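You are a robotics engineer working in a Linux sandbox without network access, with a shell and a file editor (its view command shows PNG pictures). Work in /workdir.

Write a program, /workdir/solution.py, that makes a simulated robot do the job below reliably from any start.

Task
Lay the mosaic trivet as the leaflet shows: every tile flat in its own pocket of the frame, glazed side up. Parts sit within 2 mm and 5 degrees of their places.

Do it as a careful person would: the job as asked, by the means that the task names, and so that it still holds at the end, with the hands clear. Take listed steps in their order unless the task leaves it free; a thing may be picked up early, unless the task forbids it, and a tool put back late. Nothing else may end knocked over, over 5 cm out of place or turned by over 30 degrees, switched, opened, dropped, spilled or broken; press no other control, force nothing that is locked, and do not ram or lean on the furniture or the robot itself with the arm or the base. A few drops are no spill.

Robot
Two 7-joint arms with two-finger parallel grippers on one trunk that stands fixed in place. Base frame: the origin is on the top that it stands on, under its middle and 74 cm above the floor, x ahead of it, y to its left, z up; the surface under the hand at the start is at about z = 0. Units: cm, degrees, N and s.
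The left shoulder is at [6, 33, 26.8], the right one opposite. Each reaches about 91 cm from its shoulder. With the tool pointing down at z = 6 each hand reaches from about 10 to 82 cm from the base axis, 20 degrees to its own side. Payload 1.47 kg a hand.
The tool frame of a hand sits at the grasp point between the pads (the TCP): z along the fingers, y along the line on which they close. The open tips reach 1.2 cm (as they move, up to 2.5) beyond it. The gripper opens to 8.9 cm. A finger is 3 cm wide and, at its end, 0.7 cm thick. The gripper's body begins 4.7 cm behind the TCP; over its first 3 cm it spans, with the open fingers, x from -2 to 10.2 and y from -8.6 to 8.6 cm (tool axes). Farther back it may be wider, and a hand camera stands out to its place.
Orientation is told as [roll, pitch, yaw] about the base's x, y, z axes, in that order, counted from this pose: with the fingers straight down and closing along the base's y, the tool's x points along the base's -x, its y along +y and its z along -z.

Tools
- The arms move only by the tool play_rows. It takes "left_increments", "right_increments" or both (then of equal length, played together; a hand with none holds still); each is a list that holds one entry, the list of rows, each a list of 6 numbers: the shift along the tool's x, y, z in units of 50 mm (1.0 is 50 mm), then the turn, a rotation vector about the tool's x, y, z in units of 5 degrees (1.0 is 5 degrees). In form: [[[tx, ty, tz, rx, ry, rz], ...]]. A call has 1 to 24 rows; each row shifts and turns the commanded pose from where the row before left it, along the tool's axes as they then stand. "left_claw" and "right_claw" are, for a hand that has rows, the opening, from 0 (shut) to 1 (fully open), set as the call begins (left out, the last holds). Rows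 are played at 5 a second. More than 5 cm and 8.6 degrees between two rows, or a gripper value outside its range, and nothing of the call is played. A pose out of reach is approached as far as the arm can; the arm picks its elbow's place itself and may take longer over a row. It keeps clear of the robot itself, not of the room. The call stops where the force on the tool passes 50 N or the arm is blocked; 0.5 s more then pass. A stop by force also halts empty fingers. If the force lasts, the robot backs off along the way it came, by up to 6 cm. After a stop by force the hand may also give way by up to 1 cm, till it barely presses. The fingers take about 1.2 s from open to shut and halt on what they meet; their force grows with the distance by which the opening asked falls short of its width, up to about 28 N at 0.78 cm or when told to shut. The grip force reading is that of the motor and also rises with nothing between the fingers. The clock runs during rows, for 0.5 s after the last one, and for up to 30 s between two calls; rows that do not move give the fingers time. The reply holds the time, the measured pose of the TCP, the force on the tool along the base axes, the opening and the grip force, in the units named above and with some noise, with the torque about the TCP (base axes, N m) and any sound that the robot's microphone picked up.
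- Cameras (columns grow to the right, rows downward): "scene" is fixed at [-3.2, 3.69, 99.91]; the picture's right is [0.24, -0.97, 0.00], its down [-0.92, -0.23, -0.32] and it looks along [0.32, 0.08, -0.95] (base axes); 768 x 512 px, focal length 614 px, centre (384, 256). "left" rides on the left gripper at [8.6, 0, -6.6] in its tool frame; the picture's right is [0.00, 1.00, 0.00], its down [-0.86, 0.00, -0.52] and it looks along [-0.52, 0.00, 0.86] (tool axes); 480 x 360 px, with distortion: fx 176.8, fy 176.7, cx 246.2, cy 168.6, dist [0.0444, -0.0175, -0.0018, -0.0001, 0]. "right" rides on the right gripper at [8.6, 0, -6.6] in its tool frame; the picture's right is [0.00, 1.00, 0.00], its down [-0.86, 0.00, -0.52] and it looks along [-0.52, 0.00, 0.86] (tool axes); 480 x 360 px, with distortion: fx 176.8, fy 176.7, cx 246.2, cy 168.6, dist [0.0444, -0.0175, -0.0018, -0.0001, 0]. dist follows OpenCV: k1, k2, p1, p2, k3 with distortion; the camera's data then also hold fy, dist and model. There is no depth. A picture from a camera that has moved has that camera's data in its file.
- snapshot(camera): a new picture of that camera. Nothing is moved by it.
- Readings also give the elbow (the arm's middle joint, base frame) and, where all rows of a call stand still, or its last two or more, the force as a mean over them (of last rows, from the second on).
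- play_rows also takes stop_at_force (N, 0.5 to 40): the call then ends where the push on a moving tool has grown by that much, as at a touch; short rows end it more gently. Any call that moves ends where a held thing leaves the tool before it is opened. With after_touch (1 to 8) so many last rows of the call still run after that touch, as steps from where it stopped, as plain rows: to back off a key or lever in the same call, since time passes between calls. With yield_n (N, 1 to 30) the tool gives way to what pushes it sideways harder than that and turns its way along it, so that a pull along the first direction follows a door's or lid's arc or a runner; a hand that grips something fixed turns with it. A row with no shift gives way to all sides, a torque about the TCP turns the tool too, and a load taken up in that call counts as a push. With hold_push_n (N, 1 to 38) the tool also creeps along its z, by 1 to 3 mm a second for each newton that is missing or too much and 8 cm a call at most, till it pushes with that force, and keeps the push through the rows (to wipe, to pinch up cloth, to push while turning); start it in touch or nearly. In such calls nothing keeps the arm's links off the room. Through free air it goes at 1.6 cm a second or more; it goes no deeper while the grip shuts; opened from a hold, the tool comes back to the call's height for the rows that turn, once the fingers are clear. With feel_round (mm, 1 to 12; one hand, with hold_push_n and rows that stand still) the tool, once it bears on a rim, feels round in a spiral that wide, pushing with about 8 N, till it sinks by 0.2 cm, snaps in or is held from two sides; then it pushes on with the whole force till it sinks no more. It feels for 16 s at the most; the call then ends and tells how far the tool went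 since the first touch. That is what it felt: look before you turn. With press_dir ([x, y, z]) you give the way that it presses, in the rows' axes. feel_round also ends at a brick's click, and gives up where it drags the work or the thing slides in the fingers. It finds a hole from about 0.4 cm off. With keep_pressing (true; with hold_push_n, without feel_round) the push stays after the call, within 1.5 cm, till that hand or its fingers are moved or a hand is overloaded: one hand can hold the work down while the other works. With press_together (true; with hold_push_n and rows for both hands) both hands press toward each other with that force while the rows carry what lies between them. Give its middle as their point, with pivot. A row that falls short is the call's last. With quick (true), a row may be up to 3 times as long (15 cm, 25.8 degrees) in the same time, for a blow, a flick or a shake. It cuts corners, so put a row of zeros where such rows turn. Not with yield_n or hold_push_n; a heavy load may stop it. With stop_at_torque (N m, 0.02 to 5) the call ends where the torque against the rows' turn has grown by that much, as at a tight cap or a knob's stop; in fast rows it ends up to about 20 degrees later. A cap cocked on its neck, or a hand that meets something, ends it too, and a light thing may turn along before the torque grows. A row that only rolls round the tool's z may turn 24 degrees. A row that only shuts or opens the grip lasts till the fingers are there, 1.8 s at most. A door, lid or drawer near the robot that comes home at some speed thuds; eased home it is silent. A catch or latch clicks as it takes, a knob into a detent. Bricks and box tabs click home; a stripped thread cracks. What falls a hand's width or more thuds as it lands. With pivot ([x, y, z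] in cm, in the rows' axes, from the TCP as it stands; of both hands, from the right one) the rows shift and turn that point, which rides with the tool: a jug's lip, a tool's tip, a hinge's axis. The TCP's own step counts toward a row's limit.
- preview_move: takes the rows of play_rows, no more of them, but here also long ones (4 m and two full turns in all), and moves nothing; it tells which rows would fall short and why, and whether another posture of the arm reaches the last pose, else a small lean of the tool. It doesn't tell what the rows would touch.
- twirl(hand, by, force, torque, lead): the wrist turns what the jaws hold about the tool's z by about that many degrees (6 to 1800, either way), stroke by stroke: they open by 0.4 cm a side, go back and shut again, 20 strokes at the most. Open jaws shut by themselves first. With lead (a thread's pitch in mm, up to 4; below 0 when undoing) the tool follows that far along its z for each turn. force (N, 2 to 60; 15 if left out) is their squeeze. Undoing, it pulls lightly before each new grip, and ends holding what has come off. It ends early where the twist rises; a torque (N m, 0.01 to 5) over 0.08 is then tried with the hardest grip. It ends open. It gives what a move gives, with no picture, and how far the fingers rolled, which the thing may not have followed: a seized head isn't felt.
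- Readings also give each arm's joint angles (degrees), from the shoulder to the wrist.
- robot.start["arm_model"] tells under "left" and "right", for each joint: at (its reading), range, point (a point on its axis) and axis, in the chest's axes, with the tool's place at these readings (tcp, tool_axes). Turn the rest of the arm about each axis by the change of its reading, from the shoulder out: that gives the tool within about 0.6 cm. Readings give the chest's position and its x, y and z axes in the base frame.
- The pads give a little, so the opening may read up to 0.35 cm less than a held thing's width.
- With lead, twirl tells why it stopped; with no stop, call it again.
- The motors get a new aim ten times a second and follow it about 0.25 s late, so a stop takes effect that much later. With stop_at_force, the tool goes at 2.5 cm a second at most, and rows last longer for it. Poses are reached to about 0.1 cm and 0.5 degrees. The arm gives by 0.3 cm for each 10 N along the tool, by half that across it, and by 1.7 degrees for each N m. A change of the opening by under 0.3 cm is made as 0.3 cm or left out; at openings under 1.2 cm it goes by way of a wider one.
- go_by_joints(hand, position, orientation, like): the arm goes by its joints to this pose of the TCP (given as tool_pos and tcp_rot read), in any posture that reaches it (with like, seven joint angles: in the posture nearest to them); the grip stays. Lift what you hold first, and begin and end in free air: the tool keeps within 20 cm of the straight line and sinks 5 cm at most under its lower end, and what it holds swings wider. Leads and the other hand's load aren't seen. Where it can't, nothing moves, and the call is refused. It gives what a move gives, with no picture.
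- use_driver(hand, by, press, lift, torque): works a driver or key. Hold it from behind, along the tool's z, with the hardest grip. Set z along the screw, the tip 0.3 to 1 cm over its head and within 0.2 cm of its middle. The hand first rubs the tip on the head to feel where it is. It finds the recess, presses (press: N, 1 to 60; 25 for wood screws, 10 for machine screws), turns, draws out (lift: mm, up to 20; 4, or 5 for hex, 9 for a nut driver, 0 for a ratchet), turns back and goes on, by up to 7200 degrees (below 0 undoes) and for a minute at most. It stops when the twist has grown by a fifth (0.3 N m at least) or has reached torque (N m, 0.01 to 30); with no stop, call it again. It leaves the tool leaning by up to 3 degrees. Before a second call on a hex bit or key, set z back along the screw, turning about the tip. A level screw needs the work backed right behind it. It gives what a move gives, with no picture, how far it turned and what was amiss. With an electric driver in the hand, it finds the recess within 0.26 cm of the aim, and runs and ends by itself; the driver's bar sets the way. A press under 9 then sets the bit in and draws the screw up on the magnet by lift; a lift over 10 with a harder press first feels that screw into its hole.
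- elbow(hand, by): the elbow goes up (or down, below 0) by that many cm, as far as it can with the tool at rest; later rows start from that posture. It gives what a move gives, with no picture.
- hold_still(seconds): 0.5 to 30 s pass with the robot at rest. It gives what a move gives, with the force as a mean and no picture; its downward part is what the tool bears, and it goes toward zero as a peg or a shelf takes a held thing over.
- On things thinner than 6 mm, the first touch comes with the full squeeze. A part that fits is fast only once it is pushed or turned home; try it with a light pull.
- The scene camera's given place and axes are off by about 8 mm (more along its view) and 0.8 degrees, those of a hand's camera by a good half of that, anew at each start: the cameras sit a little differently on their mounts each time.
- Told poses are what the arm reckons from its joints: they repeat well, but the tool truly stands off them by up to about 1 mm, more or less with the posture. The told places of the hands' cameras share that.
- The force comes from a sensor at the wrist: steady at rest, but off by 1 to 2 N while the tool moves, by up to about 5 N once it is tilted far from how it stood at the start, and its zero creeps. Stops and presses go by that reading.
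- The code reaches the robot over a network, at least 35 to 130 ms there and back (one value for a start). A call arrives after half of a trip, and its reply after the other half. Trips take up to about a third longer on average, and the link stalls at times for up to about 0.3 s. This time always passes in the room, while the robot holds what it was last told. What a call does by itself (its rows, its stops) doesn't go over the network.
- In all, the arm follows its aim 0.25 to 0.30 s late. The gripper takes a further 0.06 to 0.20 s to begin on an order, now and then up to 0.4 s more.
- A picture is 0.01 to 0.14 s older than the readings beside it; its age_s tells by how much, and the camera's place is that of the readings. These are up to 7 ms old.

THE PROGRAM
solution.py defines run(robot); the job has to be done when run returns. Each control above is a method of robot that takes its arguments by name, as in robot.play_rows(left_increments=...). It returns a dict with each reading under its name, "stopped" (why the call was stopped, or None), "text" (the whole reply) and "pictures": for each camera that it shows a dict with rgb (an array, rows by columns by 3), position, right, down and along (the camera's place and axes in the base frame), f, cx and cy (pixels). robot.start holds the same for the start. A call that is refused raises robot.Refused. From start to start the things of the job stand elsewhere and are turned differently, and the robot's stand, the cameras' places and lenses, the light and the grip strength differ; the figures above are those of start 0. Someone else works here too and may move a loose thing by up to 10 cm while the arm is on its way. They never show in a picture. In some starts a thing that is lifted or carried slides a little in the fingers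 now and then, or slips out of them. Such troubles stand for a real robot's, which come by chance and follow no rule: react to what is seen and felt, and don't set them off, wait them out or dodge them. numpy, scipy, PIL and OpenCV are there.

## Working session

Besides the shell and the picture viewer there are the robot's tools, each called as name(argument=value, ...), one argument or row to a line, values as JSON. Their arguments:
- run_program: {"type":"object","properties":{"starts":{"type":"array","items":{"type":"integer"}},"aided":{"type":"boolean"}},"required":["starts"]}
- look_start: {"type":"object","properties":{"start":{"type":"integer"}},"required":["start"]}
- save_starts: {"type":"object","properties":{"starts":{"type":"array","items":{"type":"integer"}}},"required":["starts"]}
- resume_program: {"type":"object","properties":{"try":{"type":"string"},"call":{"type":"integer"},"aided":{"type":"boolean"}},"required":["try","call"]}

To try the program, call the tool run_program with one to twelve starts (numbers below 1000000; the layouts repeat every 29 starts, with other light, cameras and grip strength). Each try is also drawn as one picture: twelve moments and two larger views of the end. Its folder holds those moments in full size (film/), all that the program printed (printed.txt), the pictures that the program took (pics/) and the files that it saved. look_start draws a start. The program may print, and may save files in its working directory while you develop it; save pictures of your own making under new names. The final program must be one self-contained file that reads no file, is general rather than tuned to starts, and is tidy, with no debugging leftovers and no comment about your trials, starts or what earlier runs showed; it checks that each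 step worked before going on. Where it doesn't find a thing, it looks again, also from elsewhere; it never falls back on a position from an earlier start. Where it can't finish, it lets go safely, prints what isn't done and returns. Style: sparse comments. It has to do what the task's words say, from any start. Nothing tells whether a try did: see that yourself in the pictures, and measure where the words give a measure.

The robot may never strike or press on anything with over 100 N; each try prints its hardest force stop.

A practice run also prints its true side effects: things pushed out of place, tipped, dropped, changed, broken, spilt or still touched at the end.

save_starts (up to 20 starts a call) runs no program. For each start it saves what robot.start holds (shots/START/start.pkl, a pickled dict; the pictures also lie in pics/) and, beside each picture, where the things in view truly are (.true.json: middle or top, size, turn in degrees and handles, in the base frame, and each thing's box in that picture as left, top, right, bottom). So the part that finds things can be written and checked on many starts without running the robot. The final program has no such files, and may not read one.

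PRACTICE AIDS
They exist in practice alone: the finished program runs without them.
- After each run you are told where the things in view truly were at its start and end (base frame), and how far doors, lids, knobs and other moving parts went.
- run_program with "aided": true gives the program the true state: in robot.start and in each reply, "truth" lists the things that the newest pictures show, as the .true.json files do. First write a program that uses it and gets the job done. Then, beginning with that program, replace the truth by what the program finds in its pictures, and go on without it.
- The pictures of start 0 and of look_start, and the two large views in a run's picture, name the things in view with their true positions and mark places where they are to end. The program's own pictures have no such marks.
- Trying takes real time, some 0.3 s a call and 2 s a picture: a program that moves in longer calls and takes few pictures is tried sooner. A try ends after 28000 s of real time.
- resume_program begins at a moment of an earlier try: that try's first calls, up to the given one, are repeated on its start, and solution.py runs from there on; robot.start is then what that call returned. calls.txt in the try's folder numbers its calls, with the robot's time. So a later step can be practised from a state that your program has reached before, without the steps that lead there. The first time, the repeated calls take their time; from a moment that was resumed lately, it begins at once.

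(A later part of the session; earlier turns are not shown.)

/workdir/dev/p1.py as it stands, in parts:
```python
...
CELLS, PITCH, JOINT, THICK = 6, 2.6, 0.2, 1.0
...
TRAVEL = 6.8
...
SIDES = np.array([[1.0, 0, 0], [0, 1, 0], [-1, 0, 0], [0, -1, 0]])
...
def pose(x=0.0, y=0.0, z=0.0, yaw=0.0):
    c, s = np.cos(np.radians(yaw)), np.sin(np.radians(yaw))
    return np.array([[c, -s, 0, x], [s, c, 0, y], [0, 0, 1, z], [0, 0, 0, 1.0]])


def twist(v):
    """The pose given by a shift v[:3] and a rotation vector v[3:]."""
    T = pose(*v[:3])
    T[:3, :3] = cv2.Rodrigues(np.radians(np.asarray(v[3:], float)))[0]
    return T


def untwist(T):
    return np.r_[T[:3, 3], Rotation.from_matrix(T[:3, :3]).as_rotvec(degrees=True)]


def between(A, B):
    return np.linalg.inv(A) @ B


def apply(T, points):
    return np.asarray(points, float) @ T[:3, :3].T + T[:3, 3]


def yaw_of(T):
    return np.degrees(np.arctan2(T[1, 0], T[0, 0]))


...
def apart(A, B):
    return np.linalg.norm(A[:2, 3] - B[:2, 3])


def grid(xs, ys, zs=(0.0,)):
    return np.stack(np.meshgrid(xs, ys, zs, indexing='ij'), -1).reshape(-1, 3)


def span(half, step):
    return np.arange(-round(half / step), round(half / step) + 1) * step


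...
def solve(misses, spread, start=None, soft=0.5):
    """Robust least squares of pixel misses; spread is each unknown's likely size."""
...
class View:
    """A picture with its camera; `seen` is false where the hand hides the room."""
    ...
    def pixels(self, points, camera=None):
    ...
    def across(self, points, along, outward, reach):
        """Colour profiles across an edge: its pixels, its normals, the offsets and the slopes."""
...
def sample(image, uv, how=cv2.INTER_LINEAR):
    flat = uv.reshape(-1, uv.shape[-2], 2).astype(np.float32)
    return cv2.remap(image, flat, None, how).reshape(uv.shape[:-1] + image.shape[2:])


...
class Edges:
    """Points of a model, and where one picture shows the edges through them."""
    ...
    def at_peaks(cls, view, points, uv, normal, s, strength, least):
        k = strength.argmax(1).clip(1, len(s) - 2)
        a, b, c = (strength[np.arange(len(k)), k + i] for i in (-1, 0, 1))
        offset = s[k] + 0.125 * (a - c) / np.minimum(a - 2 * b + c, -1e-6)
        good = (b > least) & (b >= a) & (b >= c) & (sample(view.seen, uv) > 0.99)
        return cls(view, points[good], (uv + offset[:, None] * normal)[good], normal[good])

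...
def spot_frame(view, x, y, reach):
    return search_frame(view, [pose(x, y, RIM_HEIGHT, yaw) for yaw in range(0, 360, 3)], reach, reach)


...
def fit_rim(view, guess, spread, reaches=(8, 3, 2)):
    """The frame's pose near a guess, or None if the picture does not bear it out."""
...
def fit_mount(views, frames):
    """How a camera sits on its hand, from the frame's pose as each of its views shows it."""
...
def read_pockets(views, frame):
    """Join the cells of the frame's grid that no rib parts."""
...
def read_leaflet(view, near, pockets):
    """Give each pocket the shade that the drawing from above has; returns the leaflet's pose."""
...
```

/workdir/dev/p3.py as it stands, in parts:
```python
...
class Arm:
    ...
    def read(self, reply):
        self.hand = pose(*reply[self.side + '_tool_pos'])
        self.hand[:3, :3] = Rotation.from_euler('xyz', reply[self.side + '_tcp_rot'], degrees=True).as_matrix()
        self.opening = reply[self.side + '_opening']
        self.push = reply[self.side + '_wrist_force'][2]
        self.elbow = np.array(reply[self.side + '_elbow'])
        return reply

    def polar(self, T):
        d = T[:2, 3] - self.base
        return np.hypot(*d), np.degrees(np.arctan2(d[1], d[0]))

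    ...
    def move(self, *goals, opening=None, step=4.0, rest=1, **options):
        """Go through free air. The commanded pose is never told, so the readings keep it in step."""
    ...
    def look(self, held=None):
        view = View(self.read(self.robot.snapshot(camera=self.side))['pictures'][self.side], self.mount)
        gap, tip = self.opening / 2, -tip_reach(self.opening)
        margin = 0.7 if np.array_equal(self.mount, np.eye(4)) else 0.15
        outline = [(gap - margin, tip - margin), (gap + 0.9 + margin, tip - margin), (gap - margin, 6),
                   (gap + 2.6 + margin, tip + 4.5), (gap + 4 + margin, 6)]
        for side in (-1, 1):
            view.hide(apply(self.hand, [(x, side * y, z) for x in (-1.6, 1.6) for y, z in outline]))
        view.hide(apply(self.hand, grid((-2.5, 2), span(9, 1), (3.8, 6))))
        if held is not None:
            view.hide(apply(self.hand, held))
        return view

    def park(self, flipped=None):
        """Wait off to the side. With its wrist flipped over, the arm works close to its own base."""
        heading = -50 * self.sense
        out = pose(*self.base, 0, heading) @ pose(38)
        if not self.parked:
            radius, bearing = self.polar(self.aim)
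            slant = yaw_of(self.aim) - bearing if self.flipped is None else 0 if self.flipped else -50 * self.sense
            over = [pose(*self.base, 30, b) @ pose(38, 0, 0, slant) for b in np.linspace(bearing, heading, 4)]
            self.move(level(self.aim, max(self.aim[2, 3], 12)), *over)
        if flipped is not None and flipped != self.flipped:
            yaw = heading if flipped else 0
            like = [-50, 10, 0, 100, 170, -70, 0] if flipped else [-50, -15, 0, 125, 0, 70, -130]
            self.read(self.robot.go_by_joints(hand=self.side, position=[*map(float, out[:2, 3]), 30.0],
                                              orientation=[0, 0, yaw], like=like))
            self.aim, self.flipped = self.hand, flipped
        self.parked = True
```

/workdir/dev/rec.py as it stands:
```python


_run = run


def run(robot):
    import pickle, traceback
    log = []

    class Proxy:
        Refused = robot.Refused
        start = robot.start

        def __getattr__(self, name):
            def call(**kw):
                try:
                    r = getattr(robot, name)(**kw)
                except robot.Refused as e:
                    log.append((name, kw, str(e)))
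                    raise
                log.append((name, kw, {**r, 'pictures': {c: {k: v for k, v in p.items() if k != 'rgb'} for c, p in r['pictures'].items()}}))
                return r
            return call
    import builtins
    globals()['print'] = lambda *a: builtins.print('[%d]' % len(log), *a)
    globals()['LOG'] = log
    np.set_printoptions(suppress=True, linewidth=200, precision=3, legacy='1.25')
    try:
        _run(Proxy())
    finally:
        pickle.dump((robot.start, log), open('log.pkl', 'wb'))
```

View /workdir/start0/pics/000_scene.png

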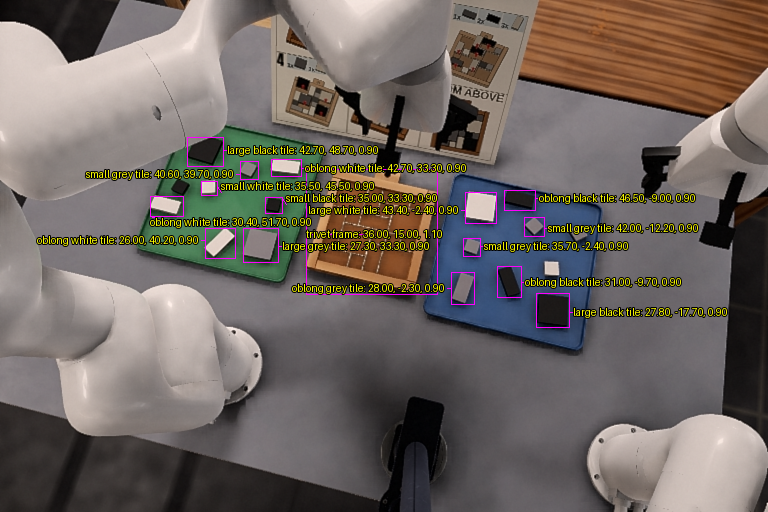

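```bash
cd /workdir && python - <<'E'
s=open('dev/p3.py').read()
s=s.replace("view = View(self.read(self.robot.snapshot(camera=self.side))['pictures'][self.side], self.mount)","view = View(self.robot.snapshot(camera=self.side)['pictures'][self.side], self.mount)")
s=s.replace("yaw = heading if flipped else 0\n","yaw = heading if flipped else 2 * heading\n")
s=s.replace("slant = yaw_of(self.aim) - bearing if self.flipped is None","slant = (yaw_of(self.aim) - bearing) if self.flipped is None")
open('dev/p3.py','w').write(s)
E
cat dev/p1.py dev/p3.py dev/survey.py dev/rec.py > solution.py; cat runs/008_start12/printed.txt | tail -20; python - <<'E'
import pickle
for i in range(32):
    s=pickle.load(open(f'/workdir/shots/{i}/start.pkl','rb'))
    print(i,s['left_tool_pos'],s['left_tcp_rot'],s['left_joint angles'][4:],s['right_tool_pos'],s['right_tcp_rot'],s['right_joint angles'][4:])
E
```

```text
[2] [-67.6, 11.2, 21.0, 92.1, 175.9, -77.6, 4.0]
[4] [55.1, -77.7, -51.9, 117.7, -58.8, 115.9, -175.6]
[5] scene 0.7233341932296753 [32.4  5.2  2.1  0.   0.   0. ]
Traceback (most recent call last):
  File "solution.py", line 452, in run
    _run(Proxy())
    ~~~~^^^^^^^^^
  File "solution.py", line 404, in run
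    v = A.look()
  File "solution.py", line 365, in look
    view = View(self.read(self.robot.snapshot(camera=self.side))['pictures'][self.side], self.mount)
                ~~~~~~~~~^^^^^^^^^^^^^^^^^^^^^^^^^^^^^^^^^^^^^^^
  File "solution.py", line 313, in read
    self.hand = pose(*reply[self.side + '_tool_pos'])
                      ~~~~~^^^^^^^^^^^^^^^^^^^^^^^^^
KeyError: 'left_tool_pos'
0 [37.52, 11.32, 31.81] [0.0, 0.0, 0.1] [-7.7, 78.2, -138.3] [38.31, -25.83, 29.85] [0.1, 0.0, 0.2] [-28.8, 85.7, -138.6]
1 [38.48, 7.4, 34.33] [0.0, 0.0, 0.1] [-0.3, 81.2, -141.4] [40.13, -23.07, 32.76] [0.1, 0.0, -0.1] [-24.8, 86.7, -139.0]
2 [37.26, 11.98, 30.95] [-0.1, 0.0, 0.0] [-8.4, 77.0, -138.3] [44.13, -13.98, 25.1] [0.0, 0.0, 0.0] [-9.6, 66.8, -145.6]
3 [36.87, 13.25, 30.91] [0.0, 0.0, 0.1] [-9.6, 77.6, -138.2] [40.95, -21.55, 25.7] [0.0, 0.0, 0.1] [-26.8, 74.7, -137.9]
4 [36.08, 15.24, 32.37] [0.0, 0.0, 0.0] [-11.3, 81.1, -138.2] [44.12, -23.14, 33.71] [0.0, 0.0, 0.0] [-33.6, 92.2, -134.4]
5 [41.09, 21.35, 31.46] [0.0, 0.0, 0.1] [-6.0, 77.8, -155.8] [40.46, -22.42, 29.08] [0.0, 0.0, 0.0] [-26.6, 81.0, -137.9]
6 [39.07, 3.5, 30.89] [0.0, -0.1, 0.1] [1.2, 75.6, -139.2] [41.28, -33.87, 30.95] [0.0, 0.0, 0.0] [24.5, 83.5, 154.7]
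7 [37.51, 11.44, 33.5] [0.0, -0.1, 0.1] [-4.6, 80.5, -141.2] [40.71, -22.05, 30.5] [0.0, -0.1, 0.0] [-25.4, 82.6, -138.3]
8 [42.62, 17.97, 24.42] [0.0, 0.0, 0.0] [-4.2, 65.3, -154.1] [43.22, -24.2, 34.88] [0.0, -0.1, 0.1] [-33.9, 94.9, -134.4]
9 [44.39, 12.79, 26.01] [0.0, 0.1, 0.0] [-2.4, 67.8, -150.3] [54.84, -34.9, 25.11] [0.0, -0.1, -0.1] [-36.6, 78.0, -155.1]
10 [43.88, 14.76, 29.22] [0.0, 0.0, 0.1] [-2.7, 73.0, -151.9] [42.95, -17.25, 24.35] [0.0, 0.0, 0.0] [-20.2, 68.3, -139.8]
11 [41.75, 19.97, 30.7] [0.0, 0.0, 0.1] [-5.4, 76.2, -154.9] [43.02, -17.06, 30.18] [0.0, 0.0, 0.0] [-18.9, 77.9, -140.0]
12 [46.24, 1.47, 34.96] [0.0, 0.0, 0.0] [-1.3, 84.4, -141.0] [40.22, -49.95, 31.35] [0.1, 0.0, -0.1] [11.2, 78.1, 143.3]
13 [36.94, 12.99, 34.73] [0.0, 0.0, 0.0] [-8.7, 83.6, -138.6] [40.99, -21.45, 26.1] [-0.1, 0.0, 0.1] [-26.5, 75.2, -138.0]
14 [46.04, -4.73, 22.11] [0.0, 0.0, 0.0] [-2.0, 66.1, -135.3] [41.86, -43.36, 32.16] [0.0, 0.0, 0.0] [15.4, 80.9, 149.2]
15 [44.84, 11.48, 27.7] [0.0, 0.0, 0.1] [-0.3, 70.5, -150.7] [37.77, -26.74, 32.83] [0.0, 0.0, 0.2] [-27.9, 90.9, -139.2]
16 [44.29, 13.4, 27.0] [0.0, 0.0, 0.0] [-2.1, 69.3, -151.1] [38.83, -25.25, 29.45] [-0.1, -0.1, 0.0] [-28.7, 84.3, -138.3]
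17 [36.2, 14.99, 31.5] [0.0, -0.1, 0.0] [-11.3, 79.5, -138.1] [34.66, -18.19, 34.14] [0.0, 0.0, 0.0] [-13.4, 85.9, -138.3]
18 [46.04, 4.8, 26.29] [0.0, 0.1, 0.2] [-0.4, 69.4, -144.4] [44.14, -42.99, 30.08] [0.0, 0.0, 0.1] [17.6, 77.5, 149.5]
19 [38.05, 9.3, 29.56] [0.0, 0.0, 0.1] [-1.8, 73.7, -141.8] [36.91, -27.97, 32.73] [0.0, -0.1, 0.0] [-28.5, 92.0, -139.5]
20 [37.05, 12.67, 34.62] [0.0, 0.0, 0.0] [-8.4, 83.3, -138.6] [37.03, -12.8, 34.17] [0.0, 0.0, 0.1] [-8.5, 82.6, -138.7]
21 [53.95, 3.6, 27.99] [0.0, 0.0, 0.1] [-11.1, 77.1, -141.1] [36.33, -28.63, 33.44] [0.0, 0.0, 0.0] [-28.8, 94.2, -139.4]
22 [39.05, 3.1, 30.15] [0.0, 0.0, 0.0] [1.1, 74.5, -138.7] [41.22, -38.4, 27.34] [0.0, 0.0, 0.0] [20.6, 75.2, 152.2]
23 [46.28, -0.22, 24.89] [0.0, 0.0, 0.0] [-2.3, 68.7, -138.8] [45.84, -46.68, 32.91] [0.1, -0.2, 0.0] [11.0, 79.8, 151.5]
24 [38.57, 7.04, 34.89] [0.0, 0.0, 0.2] [-0.3, 82.2, -141.1] [38.36, -25.81, 34.55] [0.0, 0.0, 0.1] [-26.6, 92.4, -139.1]
25 [41.46, 20.54, 31.93] [0.0, 0.0, 0.0] [-5.6, 78.4, -155.4] [40.31, -22.73, 32.66] [-0.1, -0.1, 0.0] [-24.8, 86.3, -139.0]
26 [42.62, 18.03, 30.57] [0.0, 0.0, 0.1] [-4.4, 75.6, -153.8] [43.49, -15.68, 24.49] [-0.1, 0.0, 0.2] [-17.1, 67.6, -141.1]
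27 [43.04, 16.94, 24.82] [-0.1, 0.0, 0.1] [-3.6, 65.8, -153.4] [50.81, -35.14, 26.49] [0.0, 0.0, 0.1] [-42.2, 84.3, -149.5]
28 [49.49, 9.38, 28.59] [-0.1, 0.0, 0.0] [-0.9, 73.2, -150.8] [37.5, -27.06, 31.89] [0.0, -0.1, 0.1] [-28.6, 89.9, -139.0]
29 [43.87, 14.83, 27.78] [-0.1, -0.1, 0.1] [-2.7, 70.4, -152.0] [37.92, -26.41, 34.28] [0.0, 0.0, 0.1] [-27.1, 92.7, -139.1]
30 [37.72, 10.46, 29.12] [0.0, -0.1, -0.1] [-2.7, 73.1, -142.3] [40.81, -21.8, 26.87] [0.0, 0.0, 0.1] [-26.6, 76.7, -138.0]
31 [41.12, 21.3, 27.02] [-0.1, 0.0, 0.2] [-6.3, 70.4, -155.7] [37.26, -12.1, 30.36] [0.0, 0.1, 0.0] [-6.3, 76.0, -140.4]
```

run_program(
  starts=[12,21,27,28],
  aided=true,
)

```text
start 12: the program ran to its end; ended at 81 s after 41 calls; force stops 0; side effects: none; picture: runs/009_start12/film.png
truly, at the start (base frame, cm): trivet frame middle [36.0, 5.0, 1.1], turned -90.0 degrees; large black tile middle [41.7, 37.2, 0.9], turned 50.0 degrees; large white tile middle [42.7, -13.3, 0.9], turned -86.0 degrees; large grey tile middle [27.3, 23.3, 0.9], turned -88.0 degrees; large black tile middle [27.3, -28.7, 0.9], turned 7.0 degrees; oblong white tile middle [42.7, 23.3, 0.9], turned -84.0 degrees; oblong black tile middle [44.3, -27.8, 0.9], turned 50.0 degrees; oblong white tile middle [35.0, 31.0, 0.9], turned -3.0 degrees; oblong black tile middle [37.6, -28.6, 0.9], turned -175.0 degrees; oblong white tile middle [29.7, 40.2, 0.9], turned -59.0 degrees; oblong grey tile middle [27.3, -13.3, 0.9], turned -7.0 degrees; small grey tile middle [42.7, 31.0, 0.9], turned -83.0 degrees; small grey tile middle [43.3, -19.8, 0.9], turned 102.0 degrees; small white tile middle [35.0, 38.7, 0.9], turned -5.0 degrees; small grey tile middle [35.0, -13.3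, 0.9], turned -97.0 degrees; small black tile middle [35.0, 23.3, 0.9], turned -86.0 degrees
truly, at the end (base frame, cm): trivet frame middle [36.0, 5.0, 1.1], turned -90.0 degrees; large black tile middle [41.7, 37.2, 0.9], turned 50.0 degrees; large white tile middle [42.7, -13.3, 0.9], turned -86.0 degrees; large grey tile middle [27.3, 23.3, 0.9], turned -88.0 degrees; large black tile middle [27.3, -28.7, 0.9], turned 7.0 degrees; oblong white tile middle [42.7, 23.3, 0.9], turned -84.0 degrees; oblong black tile middle [44.3, -27.8, 0.9], turned 50.0 degrees; oblong white tile middle [35.0, 31.0, 0.9], turned -3.0 degrees; oblong black tile middle [37.6, -28.6, 0.9], turned -175.0 degrees; oblong white tile middle [29.7, 40.2, 0.9], turned -59.0 degrees; oblong grey tile middle [27.3, -13.3, 0.9], turned -7.0 degrees; small grey tile middle [42.7, 31.0, 0.9], turned -83.0 degrees; small grey tile middle [43.3, -19.8, 0.9], turned 102.0 degrees; small white tile middle [35.0, 38.7, 0.9], turned -5.0 degrees; small grey tile middle [35.0, -13.3, 0.9], turned -97.0 degrees; small black tile middle [35.0, 23.3, 0.9], turned -86.0 degrees
[2] [-68.5, 10.9, 22.1, 92.6, 175.7, -77.2, 4.3]
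[4] [-46.4, -19.4, -3.2, 124.6, -0.9, 74.7, -129.1]
[5] scene 0.7232357263565063 [32.4  5.2  2.1  0.   0.   0. ]
[7] 0.7356025576591492 [34.8  5.2  2.1  0.   0.   0. ] [34.985  5.088  2.024 -0.136 -0.084 -0.323]
[9] [34.485  5.548  2.1    0.455 -0.186 -0.271]
[11] [34.888  5.386  2.067  0.036  0.055 -0.303]
[13] [34.98   4.929  2.038  0.059 -0.038 -0.294]
[15] [34.822  4.667  2.033 -0.194  0.143 -0.266]
[17] [34.464  4.591  2.072 -0.393 -0.096 -0.18 ]
[17] mount [ 0.027 -0.329 -0.301  0.222  0.121 -0.019] [34.493  5.073  2.1    0.     0.    -0.2  ]
[19] plan 0.85 [0.   0.01 0.01 0.01 0.01 0.01 0.3  0.31 0.35 0.35 0.4  0.41 0.85 0.95 0.96 0.96 0.98 1.  ] 0.037917525
[19] leaflet [50.905  2.394  0.     0.     0.    -1.109] bwwggbgbgwwbwgwbgb
[26] 0.6340522766113281 [34.093  4.673  2.1    0.     0.     0.   ] [34.428  5.1    2.976  0.012 -0.036 -0.101]
[28] [34.438  5.132  2.96  -0.01  -0.034 -0.148]
[30] [34.617  5.116  2.973 -0.001  0.101 -0.08 ]
[32] [34.716  5.078  2.968 -0.205  0.01  -0.088]
[34] [34.769  4.91   2.99  -0.044  0.072 -0.113]
[34] mount [-0.199 -0.329  0.804  0.086  0.041 -0.002] [34.545  4.927  2.1    0.     0.    -0.084]
[36] plan 0.89 [0.   0.02 0.02 0.02 0.02 0.03 0.4  0.42 0.43 0.44 0.44 0.45 0.95 0.98 0.98 0.98 0.98 1.  ] 0.03276388
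[36] leaflet [51.019  2.355  0.     0.     0.    -2.685] bwwggbgbgwwbwgwbgb

start 21: the program crashed; ended at 23 s after 7 calls; force stops 0; side effects: none; picture: runs/009_start21/film.png
truly, at the start (base frame, cm): trivet frame middle [36.0, 10.0, 1.1], turned -90.0 degrees; large black tile middle [42.7, 36.6, 0.9], turned 38.0 degrees; large white tile middle [42.7, -8.3, 0.9], turned -86.0 degrees; large grey tile middle [27.3, 28.3, 0.9], turned -88.0 degrees; large black tile middle [26.4, -22.6, 0.9], turned 104.0 degrees; oblong white tile middle [42.7, 28.3, 0.9], turned -84.0 degrees; oblong black tile middle [40.2, -25.8, 0.9], turned -93.0 degrees; oblong white tile middle [33.1, 34.4, 0.9], turned 170.0 degrees; oblong black tile middle [36.6, -13.8, 0.9], turned 104.0 degrees; oblong white tile middle [27.3, 43.7, 0.9], turned -94.0 degrees; oblong grey tile middle [27.3, -8.3, 0.9], turned -7.0 degrees; small grey tile middle [36.2, 41.2, 0.9], turned 105.0 degrees; small grey tile middle [43.4, -14.7, 0.9], turned -171.0 degrees; small white tile middle [31.7, 43.6, 0.9], turned 138.0 degrees; small grey tile middle [35.0, -8.3, 0.9], turned -97.0 degrees; small black tile middle [35.0, 28.3, 0.9], turned -86.0 degrees
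truly, at the end (base frame, cm): trivet frame middle [36.0, 10.0, 1.1], turned -90.0 degrees; large black tile middle [42.7, 36.6, 0.9], turned 38.0 degrees; large white tile middle [42.7, -8.3, 0.9], turned -86.0 degrees; large black tile middle [26.4, -22.6, 0.9], turned 104.0 degrees; oblong white tile middle [42.7, 28.3, 0.9], turned -84.0 degrees; oblong black tile middle [40.2, -25.8, 0.9], turned -93.0 degrees; oblong white tile middle [33.1, 34.4, 0.9], turned 170.0 degrees; oblong black tile middle [36.6, -13.8, 0.9], turned 104.0 degrees; small grey tile middle [36.2, 41.2, 0.9], turned 105.0 degrees; small grey tile middle [43.4, -14.7, 0.9], turned -171.0 degrees; small grey tile middle [35.0, -8.3, 0.9], turned -97.0 degrees; small black tile middle [35.0, 28.3, 0.9], turned -86.0 degrees; small grey tile middle [32.8, -19.9, 0.9], turned 20.0 degrees; small white tile middle [29.8, -14.3, 0.9], turned -59.0 degrees; trivet leaflet middle [62.2, 13.9, 13.3], turned -89.0 degrees; green tile tray middle [35.0, 36.0, 0.6], turned -90.0 degrees
[2] [-69.0, 11.1, 22.6, 92.4, 175.8, -77.3, 4.3]
[4] [-47.1, -19.2, -2.5, 124.5, -0.9, 74.8, -129.5]
[5] scene 0.5083267688751221 [ 78.695  -8.145   2.1     0.      0.    -75.   ]
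Traceback (most recent call last):
  File "solution.py", line 452, in run
    _run(Proxy())
    ~~~~^^^^^^^^^
  File "solution.py", line 403, in run
    A.move(at(2, 0, 22, 0), at(2, 0, 14, 8), rest=2)
    ~~~~~~^^^^^^^^^^^^^^^^^^^^^^^^^^^^^^^^^^^^^^^^^^
  File "solution.py", line 362, in move
    raise Setback('the arm fell short')
<run_path>.Setback: the arm fell short

start 27: the program ran to its end; ended at 82 s after 42 calls; force stops 0; side effects: none; picture: runs/009_start27/film.png
truly, at the start (base frame, cm): trivet frame middle [36.0, 15.0, 1.1], turned -90.0 degrees; large black tile middle [42.7, 48.7, 0.9], turned -4.0 degrees; large white tile middle [42.7, -3.3, 0.9], turned -86.0 degrees; large grey tile middle [27.3, 33.3, 0.9], turned -88.0 degrees; large black tile middle [26.3, -16.6, 0.9], turned 95.0 degrees; oblong white tile middle [42.7, 33.3, 0.9], turned -84.0 degrees; oblong black tile middle [40.1, -21.3, 0.9], turned -59.0 degrees; oblong white tile middle [34.6, 42.9, 0.9], turned -179.0 degrees; oblong black tile middle [39.4, -10.2, 0.9], turned -1.0 degrees; oblong white tile middle [28.4, 52.5, 0.9], turned 2.0 degrees; oblong grey tile middle [27.3, -3.3, 0.9], turned -7.0 degrees; small grey tile middle [42.7, 41.0, 0.9], turned -83.0 degrees; small grey tile middle [45.7, -11.3, 0.9], turned -15.0 degrees; small white tile middle [33.8, 37.5, 0.9], turned -34.0 degrees; small grey tile middle [35.0, -3.3, 0.9], turned -97.0 degrees; small black tile middle [35.0, 33.3, 0.9], turned -86.0 degrees
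truly, at the end (base frame, cm): trivet frame middle [36.0, 15.0, 1.1], turned -90.0 degrees; large black tile middle [42.7, 48.7, 0.9], turned -4.0 degrees; large white tile middle [42.7, -3.3, 0.9], turned -86.0 degrees; large grey tile middle [27.3, 33.3, 0.9], turned -88.0 degrees; large black tile middle [26.3, -16.6, 0.9], turned 95.0 degrees; oblong white tile middle [42.7, 33.3, 0.9], turned -84.0 degrees; oblong black tile middle [40.1, -21.3, 0.9], turned -59.0 degrees; oblong white tile middle [34.6, 42.9, 0.9], turned -179.0 degrees; oblong black tile middle [39.4, -10.2, 0.9], turned -1.0 degrees; oblong white tile middle [28.4, 52.5, 0.9], turned 2.0 degrees; oblong grey tile middle [27.3, -3.3, 0.9], turned -7.0 degrees; small grey tile middle [42.7, 41.0, 0.9], turned -83.0 degrees; small grey tile middle [45.7, -11.3, 0.9], turned -15.0 degrees; small white tile middle [33.8, 37.5, 0.9], turned -34.0 degrees; small grey tile middle [35.0, -3.3, 0.9], turned -97.0 degrees; small black tile middle [35.0, 33.3, 0.9], turned -86.0 degrees
[2] [-69.2, 11.4, 23.1, 92.2, 175.6, -77.5, 4.5]
[4] [-47.9, -19.2, -1.8, 124.5, -0.6, 74.6, -129.4]
[5] scene 0.7897434234619141 [32.341 14.316  2.1    0.     0.    -3.   ]
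[7] 0.7081587314605713 [34.741 14.316  2.1    0.     0.     0.   ] [34.906 14.54   2.816 -0.095 -0.812 -0.193]
[9] [34.816 15.267  2.835  1.052  0.004 -0.235]
[11] [35.002 14.856  2.836  0.573 -0.386 -0.184]
[13] [34.721 14.433  2.814 -0.117 -0.783 -0.151]
[15] [34.418 14.375  2.813 -0.619 -0.5   -0.157]
[17] [34.098 14.532  2.829 -1.021 -0.012 -0.151]
[17] mount [ 0.382 -0.41   0.414  0.904  0.108 -0.074] [34.458 14.9    2.1    0.     0.    -0.055]
[19] plan 0.87 [-0.    0.    0.    0.01  0.01  0.01  0.38  0.39  0.4   0.4   0.41  0.41  0.94  0.97  0.98  0.98  0.99  1.  ] 0.016982269
[19] leaflet [52.11  15.619  0.     0.     0.     0.105] bwwggbgbgwwbwgwbgb
[27] 0.6887395977973938 [34.058 14.9    2.1    0.     0.     0.   ] [33.922 14.985  2.34   0.601 -0.298  0.207]
[29] [33.874 15.1    2.353  0.459 -0.433  0.195]
[31] [33.987 15.438  2.354  0.146 -0.593  0.193]
[33] [34.269 15.669  2.361 -0.346 -0.634  0.229]
[35] [34.731 15.627  2.326 -0.492 -0.329  0.199]
[35] mount [ 0.224  0.459  0.502  0.343 -0.481 -0.247] [34.46  15.109  2.1    0.     0.     0.166]
[37] plan 0.89 [0.   0.   0.   0.01 0.01 0.01 0.35 0.36 0.38 0.39 0.43 0.44 0.89 0.91 0.92 0.95 0.97 1.  ] 0.026135482
[37] leaflet [51.719 15.767  0.     0.     0.     1.185] bwwggbgbgwwbwgwbgb

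start 28: the program ran to its end; ended at 79 s after 41 calls; force stops 0; side effects: none; picture: runs/009_start28/film.png
truly, at the start (base frame, cm): trivet frame middle [38.0, 9.8, 1.1], turned -95.0 degrees; large black tile middle [42.7, 43.7, 0.9], turned -4.0 degrees; large white tile middle [43.7, -10.9, 0.9], turned -92.0 degrees; large grey tile middle [27.3, 28.3, 0.9], turned -88.0 degrees; large black tile middle [26.6, -24.4, 0.9], turned 0.0 degrees; oblong white tile middle [42.7, 28.3, 0.9], turned -84.0 degrees; oblong black tile middle [41.2, -23.8, 0.9], turned -72.0 degrees; oblong white tile middle [33.7, 39.0, 0.9], turned -112.0 degrees; oblong black tile middle [44.5, -17.6, 0.9], turned -147.0 degrees; oblong white tile middle [27.3, 43.7, 0.9], turned -94.0 degrees; oblong grey tile middle [28.4, -9.1, 0.9], turned -13.0 degrees; small grey tile middle [44.9, 35.7, 0.9], turned 32.0 degrees; small grey tile middle [39.2, -18.0, 0.9], turned 91.0 degrees; small white tile middle [34.2, 45.6, 0.9], turned -125.0 degrees; small grey tile middle [36.0, -10.0, 0.9], turned -103.0 degrees; small black tile middle [35.0, 28.3, 0.9], turned -86.0 degrees
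truly, at the end (base frame, cm): trivet frame middle [38.0, 9.8, 1.1], turned -95.0 degrees; large black tile middle [42.7, 43.7, 0.9], turned -4.0 degrees; large white tile middle [43.7, -10.9, 0.9], turned -92.0 degrees; large grey tile middle [27.3, 28.3, 0.9], turned -88.0 degrees; large black tile middle [26.6, -24.4, 0.9], turned 0.0 degrees; oblong white tile middle [42.7, 28.3, 0.9], turned -84.0 degrees; oblong black tile middle [41.2, -23.8, 0.9], turned -72.0 degrees; oblong white tile middle [33.7, 39.0, 0.9], turned -112.0 degrees; oblong black tile middle [44.5, -17.6, 0.9], turned -147.0 degrees; oblong white tile middle [27.3, 43.7, 0.9], turned -94.0 degrees; oblong grey tile middle [28.4, -9.1, 0.9], turned -13.0 degrees; small grey tile middle [44.9, 35.7, 0.9], turned 32.0 degrees; small grey tile middle [39.2, -18.0, 0.9], turned 91.0 degrees; small white tile middle [34.2, 45.6, 0.9], turned -125.0 degrees; small grey tile middle [36.0, -10.0, 0.9], turned -103.0 degrees; small black tile middle [35.0, 28.3, 0.9], turned -86.0 degrees
[2] [-68.3, 11.2, 21.9, 92.1, 175.7, -77.6, 4.2]
[4] [-47.6, -19.2, -2.1, 124.4, -0.6, 74.7, -129.4]
[5] scene 0.6537861824035645 [36.344 11.034  2.1    0.     0.    -6.   ]
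[7] 0.5114342570304871 [36.7   10.594  2.1    0.     0.    -6.   ] [36.823 10.263  1.469 -0.315 -0.23  -5.164]
[9] [36.104 10.104  1.485  0.536  0.291 -5.148]
[11] [36.543 10.349  1.49  -0.039  0.228 -5.135]
[13] [36.905 10.174  1.439 -0.329 -0.234 -5.165]
[15] [37.049  9.854  1.453 -0.35   0.066 -5.072]
[17] [36.949  9.564  1.476 -0.448  0.181 -5.088]
[17] mount [-0.437  0.121 -0.728  0.294  0.174  0.087] [36.516  9.829  2.1    0.     0.    -5.11 ]
[19] plan 0.84 [-0.    0.    0.01  0.01  0.02  0.03  0.38  0.4   0.41  0.42  0.42  0.43  0.96  0.97  0.97  0.97  0.99  1.  ] 0.056166984
[19] leaflet [52.142 14.608  0.     0.     0.     1.389] bwwggbgbgwwbwgwbgb
[26] 0.4474073648452759 [ 36.158  10.648   2.1     0.      0.    177.   ] [ 36.015  10.343   1.542   0.61   -0.057 174.845]
[28] [ 36.149  10.403   1.533   0.471  -0.339 174.843]
[30] [ 36.399  10.49    1.497   0.337  -0.666 174.9  ]
[32] [ 36.653  10.471   1.52   -0.016  -0.631 174.878]
[34] [ 36.819  10.152   1.526  -0.614  -0.48  174.861]
[34] mount [-0.266  0.457 -0.327 -0.401 -0.066 -0.156] [ 36.417  10.091   2.1     0.      0.    174.966]
[36] plan 0.87 [-0.    0.    0.    0.    0.01  0.21  0.32  0.33  0.34  0.34  0.53  0.53  0.56  0.88  0.91  0.91  0.96  1.  ] 0.3762654
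[36] the leaflet does not match the pockets
```

```bash
cd /workdir && ls runs/009_start28/pics runs/009_start21/pics && cat > dev/mont.py <<'E'
import sys, cv2, numpy as np
def mont(files, out, cols=3, w=480):
    ims=[]
    for f in files:
        im=cv2.imread(f) if isinstance(f,str) else f
        im=cv2.resize(im,(w,int(w*.75)),interpolation=cv2.INTER_AREA if im.shape[1]>w else cv2.INTER_CUBIC)
        if isinstance(f,str): cv2.putText(im,'/'.join(f.split('/')[-3:]).replace('/pics',''),(3,12),0,.4,(0,255,255),1)
        ims.append(im)
    while len(ims)%cols: ims.append(np.zeros_like(ims[0]))
    cv2.imwrite(out,np.vstack([np.hstack(ims[i:i+cols]) for i in range(0,len(ims),cols)]))
if __name__=='__main__':
    mont(sys.argv[4:],sys.argv[1],int(sys.argv[2]),int(sys.argv[3]))
E
python dev/mont.py v/m.png 4 400 runs/009_start21/pics/*scene.png $(ls runs/009_start28/pics/*.png | tail -n 16 | sed -n '1p;3p;7,11p;14,16p')
```

```text
runs/009_start21/pics:
000_left.json
000_left.png
000_right.json
000_right.png
000_scene.json
000_scene.png
008_scene.json
008_scene.png

runs/009_start28/pics:
000_left.json
000_left.png
000_right.json
000_right.png
000_scene.json
000_scene.png
007_scene.json
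007_scene.png
010_left.json
010_left.png
012_left.json
012_left.png
015_left.json
015_left.png
017_left.json
017_left.png
019_left.json
019_left.png
022_left.json
022_left.png
024_left.json
024_left.png
027_left.json
027_left.png
029_left.json
029_left.png
034_right.json
034_right.png
036_right.json
036_right.png
038_right.json
038_right.png
041_right.json
041_right.png
043_right.json
043_right.png
046_right.json
046_right.png
048_right.json
048_right.png
051_right.json
051_right.png
```

View /workdir/v/m.png

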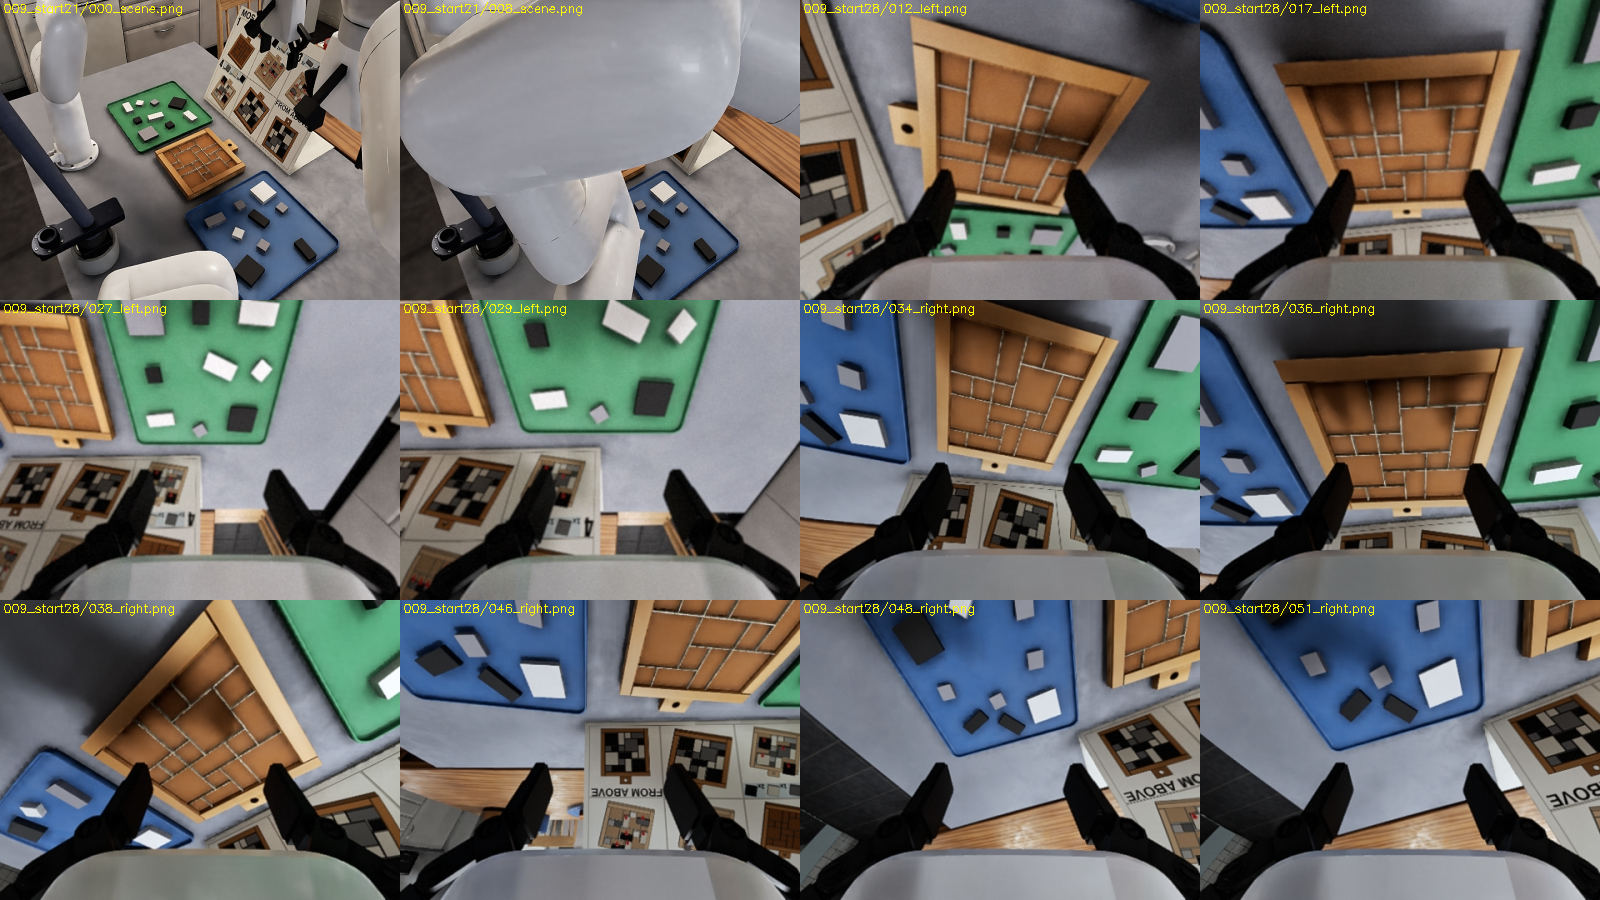

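```bash
cd /workdir && ls runs/006_start0/pics/*.png runs/007_start0/pics/*.png | tr '\n' ' '; python dev/mont.py v/m.png 3 560 $(ls runs/006_start0/pics/*.png | tail -n +4 | head -9)
```

```text
runs/006_start0/pics/000_left.png runs/006_start0/pics/000_right.png runs/006_start0/pics/000_scene.png runs/006_start0/pics/077_right.png runs/006_start0/pics/079_right.png runs/006_start0/pics/082_right.png runs/006_start0/pics/084_right.png runs/006_start0/pics/086_right.png runs/006_start0/pics/142_right.png runs/006_start0/pics/178_right.png runs/007_start0/pics/000_left.png runs/007_start0/pics/000_right.png runs/007_start0/pics/000_scene.png 
```

View /workdir/v/m.png

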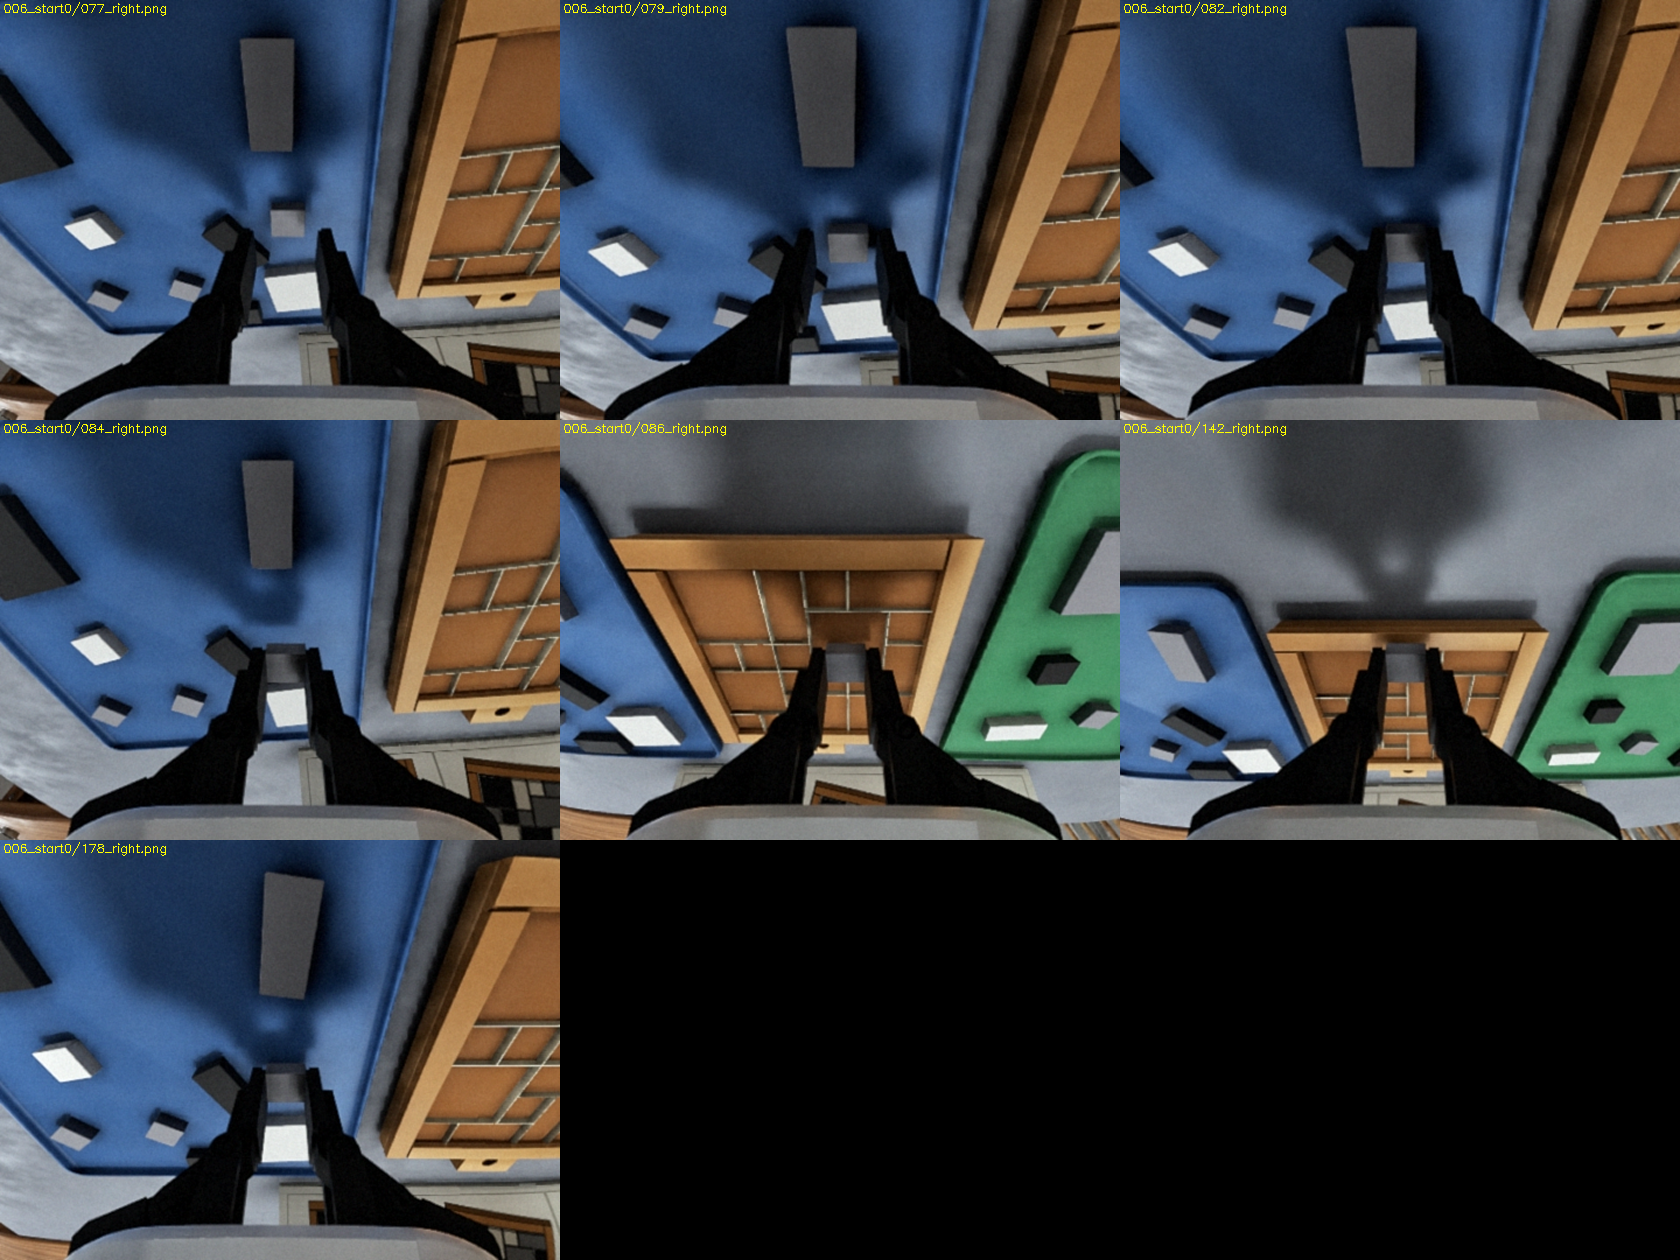

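```bash
cd /workdir && cat > dev/p2.py <<'E'
# ---------------------------------------------------------------- tiles

@dataclass(eq=False)
class Tile:
    """Its pose lies in the middle of its top, with x along the longer side."""
    cells: tuple
    pose: np.ndarray
    shade: str = ''
    light: float = 0.0


def half_of(cells):
    return (np.array(cells) * PITCH - JOINT) / 2


def corners_of(cells, T, margin=0.0):
    x, y = half_of(cells) + margin
    return apply(T, grid((-x, x), (-y, y), (0, -THICK)))


def spot_tiles(view, plane, reach):
    """Plain, colourless rectangles of a tile's size on a level plane, the clearest first."""
    step, found = 0.13, []
    xs = span(reach + 3, step)
    points = grid(xs, xs).reshape(len(xs), len(xs), 3)
    tone = np.log(cv2.GaussianBlur(view.rgb, (0, 0), 0.6) + 12)
    for yaw in range(0, 90, 6):
        uv = view.pixels(apply(plane @ pose(yaw=yaw), points))
        flat, seen = sample(tone, uv), sample(view.seen, uv)
        slopes = np.gradient(flat, step, axis=(0, 1))
        for cells in ((1, 1), (2, 1), (1, 2), (2, 2)):
            n = (half_of(cells) / step).round().astype(int)
            sides, rough = [], 0
            for axis, slope in enumerate(slopes):
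                strip = cv2.blur(slope, ((7, 1), (1, 7))[axis])
                strip = np.sqrt(cv2.transform(strip * strip, np.ones((1, 3))))
                rough = np.maximum(rough, cv2.dilate(strip, np.ones(2 * n - 9)))
                strip = cv2.dilate(strip, np.ones(((3, 1), (1, 3))[axis]))
                strip = cv2.erode(strip, np.ones(((1, 2 * n[1] - 9), (2 * n[0] - 9, 1))[axis]))
                sides += [np.roll(strip, shift, axis) for shift in (-n[axis], n[axis])]
            score = np.prod(sides, 0) ** 0.125 * np.min(sides, 0) ** 0.5 / (rough + 0.35)
            score *= cv2.erode(seen, np.ones(2 * n + 1), borderValue=0)
            for i, j in np.argwhere((score > 0.8) & (score == cv2.dilate(score, np.ones((9, 9))))):
                colour = np.exp(flat[i - 4:i + 5, j - 4:j + 5].mean((0, 1)))
                if np.hypot(xs[i], xs[j]) < reach and colour.max() < 1.35 * colour.min():
                    T = plane @ pose(yaw=yaw) @ pose(xs[i], xs[j], 0, 90 * (cells == (1, 2)))
                    found.append((score[i, j], Tile((max(cells), min(cells)), T, light=colour.mean() - 12)))
    tiles = []
    for score, tile in sorted(found, key=lambda item: -item[0]):
        if all(apart(tile.pose, t.pose) > 0.8 * (half_of(t.cells) + half_of(tile.cells))[1] for t in tiles):
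            tiles.append(tile)
            tile.score = score
    return tiles


def tile_edges(view, cells, T, reach):
    """The edges of the top, and the lower edges of those sides that show as a clear band."""
    outward = np.repeat(SIDES, 12, 0)
    along = np.cross([0, 0, 1], outward)
    top = (outward + along * np.tile(np.linspace(-0.78, 0.78, 12), 4)[:, None]) * [*half_of(cells), 0]
    bottom = top - [0, 0, THICK]
    ray = between(T, view.camera)[:3, 3] - top
    band = view.picture['f'] * THICK * (ray * outward).sum(1) / (ray * ray).sum(1)
    use = np.r_[(band < 0.3) | (band > 2.5), band > 2.5]
    points = np.r_[top, bottom][use]
    along, outward = (np.r_[d, d][use] @ T[:3, :3].T for d in (along, outward))
    uv, normal, s, slope = view.across(apply(T, points), along, outward, reach)
    return Edges.at_peaks(view, points, uv, normal, s, np.linalg.norm(slope, axis=2), 4)


def fit_tile(views, cells, guess, spread, reaches=(5, 2.5, 1.5)):
    """A tile's pose near a guess, and the share of its edges that the pictures bear out."""
    x = np.zeros(7)
    for reach in reaches:
        edges = [tile_edges(view, cells, guess @ twist(x[:6]), reach) for view in views]

        def misses(d):
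            return np.concatenate([e.misses(guess @ twist(d[:6])) for e in edges]) + d[6]

        x = solve(misses, [*spread, 0.1], x, reach / 5)
    return guess @ twist(x[:6]), np.sum(abs(misses(x)) < 0.6) / (48 * len(views)), x[6]


E
cat > dev/survey.py <<'E'
def run(robot):
    L, R = Arm(robot, 'left'), Arm(robot, 'right')
    R.park(False)
    L.park(True)
    L.move(pose(28, 14, 26, 8), rest=2)
    score, frame = spot_frame(L.look(), 36, 14, 24)
    print('first', score, untwist(frame))
    for A in (L, R):
        def at(dx, dy, z, yaw): return pose(frame[0, 3], frame[1, 3], z, yaw) @ pose(dx, dy)
        A.move(at(-1, 0, 22, 0), at(-1, 0, 15, -8), rest=2)
        v = A.look()
        score, frame = spot_frame(v, *frame[:2, 3], 12)
        views, frames = [v], [fit_rim(v, frame, [1, 1, 1, 1, 1, 3])]
        print(score, untwist(frame), untwist(frames[0]))
        for yaw in ([98, 40, -35, -82] if A.flipped else [-8, -65, -128]):
            A.move(at(-1, 0, 8, yaw), rest=2)
            views.append(A.look()); frames.append(fit_rim(views[-1], frame, [1, 1, 1, 1, 1, 3], (22, 10, 4, 2)))
        A.mount, frame = fit_mount(views, frames + [frame])
        print('mount', untwist(A.mount), untwist(frame))
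        LOG.append(('mount', A.side, (A.mount, frame)))
        for v in views: v.camera = v.told @ A.mount
        pockets = read_pockets(views, frame)
        A.move(at(6, -12, 17, 0) @ twist([0, 0, 0, 0, -25, 0]), rest=2)
        try:
            print('leaflet', untwist(read_leaflet(A.look(), at(17, 0, 0, 0), pockets)), ''.join(p.shade[0] for p in pockets))
        except Setback as e:
            print(e)
        tray = at(0, -26 * A.sense, 1.4, 0)
        A.move(tray @ pose(yaw=0 if A.flipped else -25) @ pose(-3, 0, 19), rest=2)
        tiles = spot_tiles(A.look(), tray, 17)
        print(len(tiles), [(t.cells, round(t.score, 1), round(t.light)) for t in tiles])
        for t in tiles[:9][-4:]:
            r, b = A.polar(t.pose)
            if r < 24: continue
            want = b if A.flipped else b - 75
            yaw = want + (yaw_of(t.pose) + 8 - want + 45) % 90 - 45
            A.move(pose(*t.pose[:2, 3], TRAVEL, yaw) @ pose(7.9), rest=2)
            v = A.look()
            near = spot_tiles(v, t.pose, 2)
            if near:
                T, q, g = fit_tile([v], near[0].cells, near[0].pose, [1, 1, .001, .001, .001, 10])
                print(t.cells, near[0].cells, near[0].score, untwist(t.pose), untwist(T), q, g)
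            else: print('lost', untwist(t.pose))
        A.park()


E
sed -i "s/'\[%d\]' % len(log)/'[%d]' % sum(isinstance(l[1], dict) for l in log)/" dev/rec.py
cat dev/p1.py dev/p2.py dev/p3.py dev/survey.py dev/rec.py > solution.py
```

```text
(no output)
```

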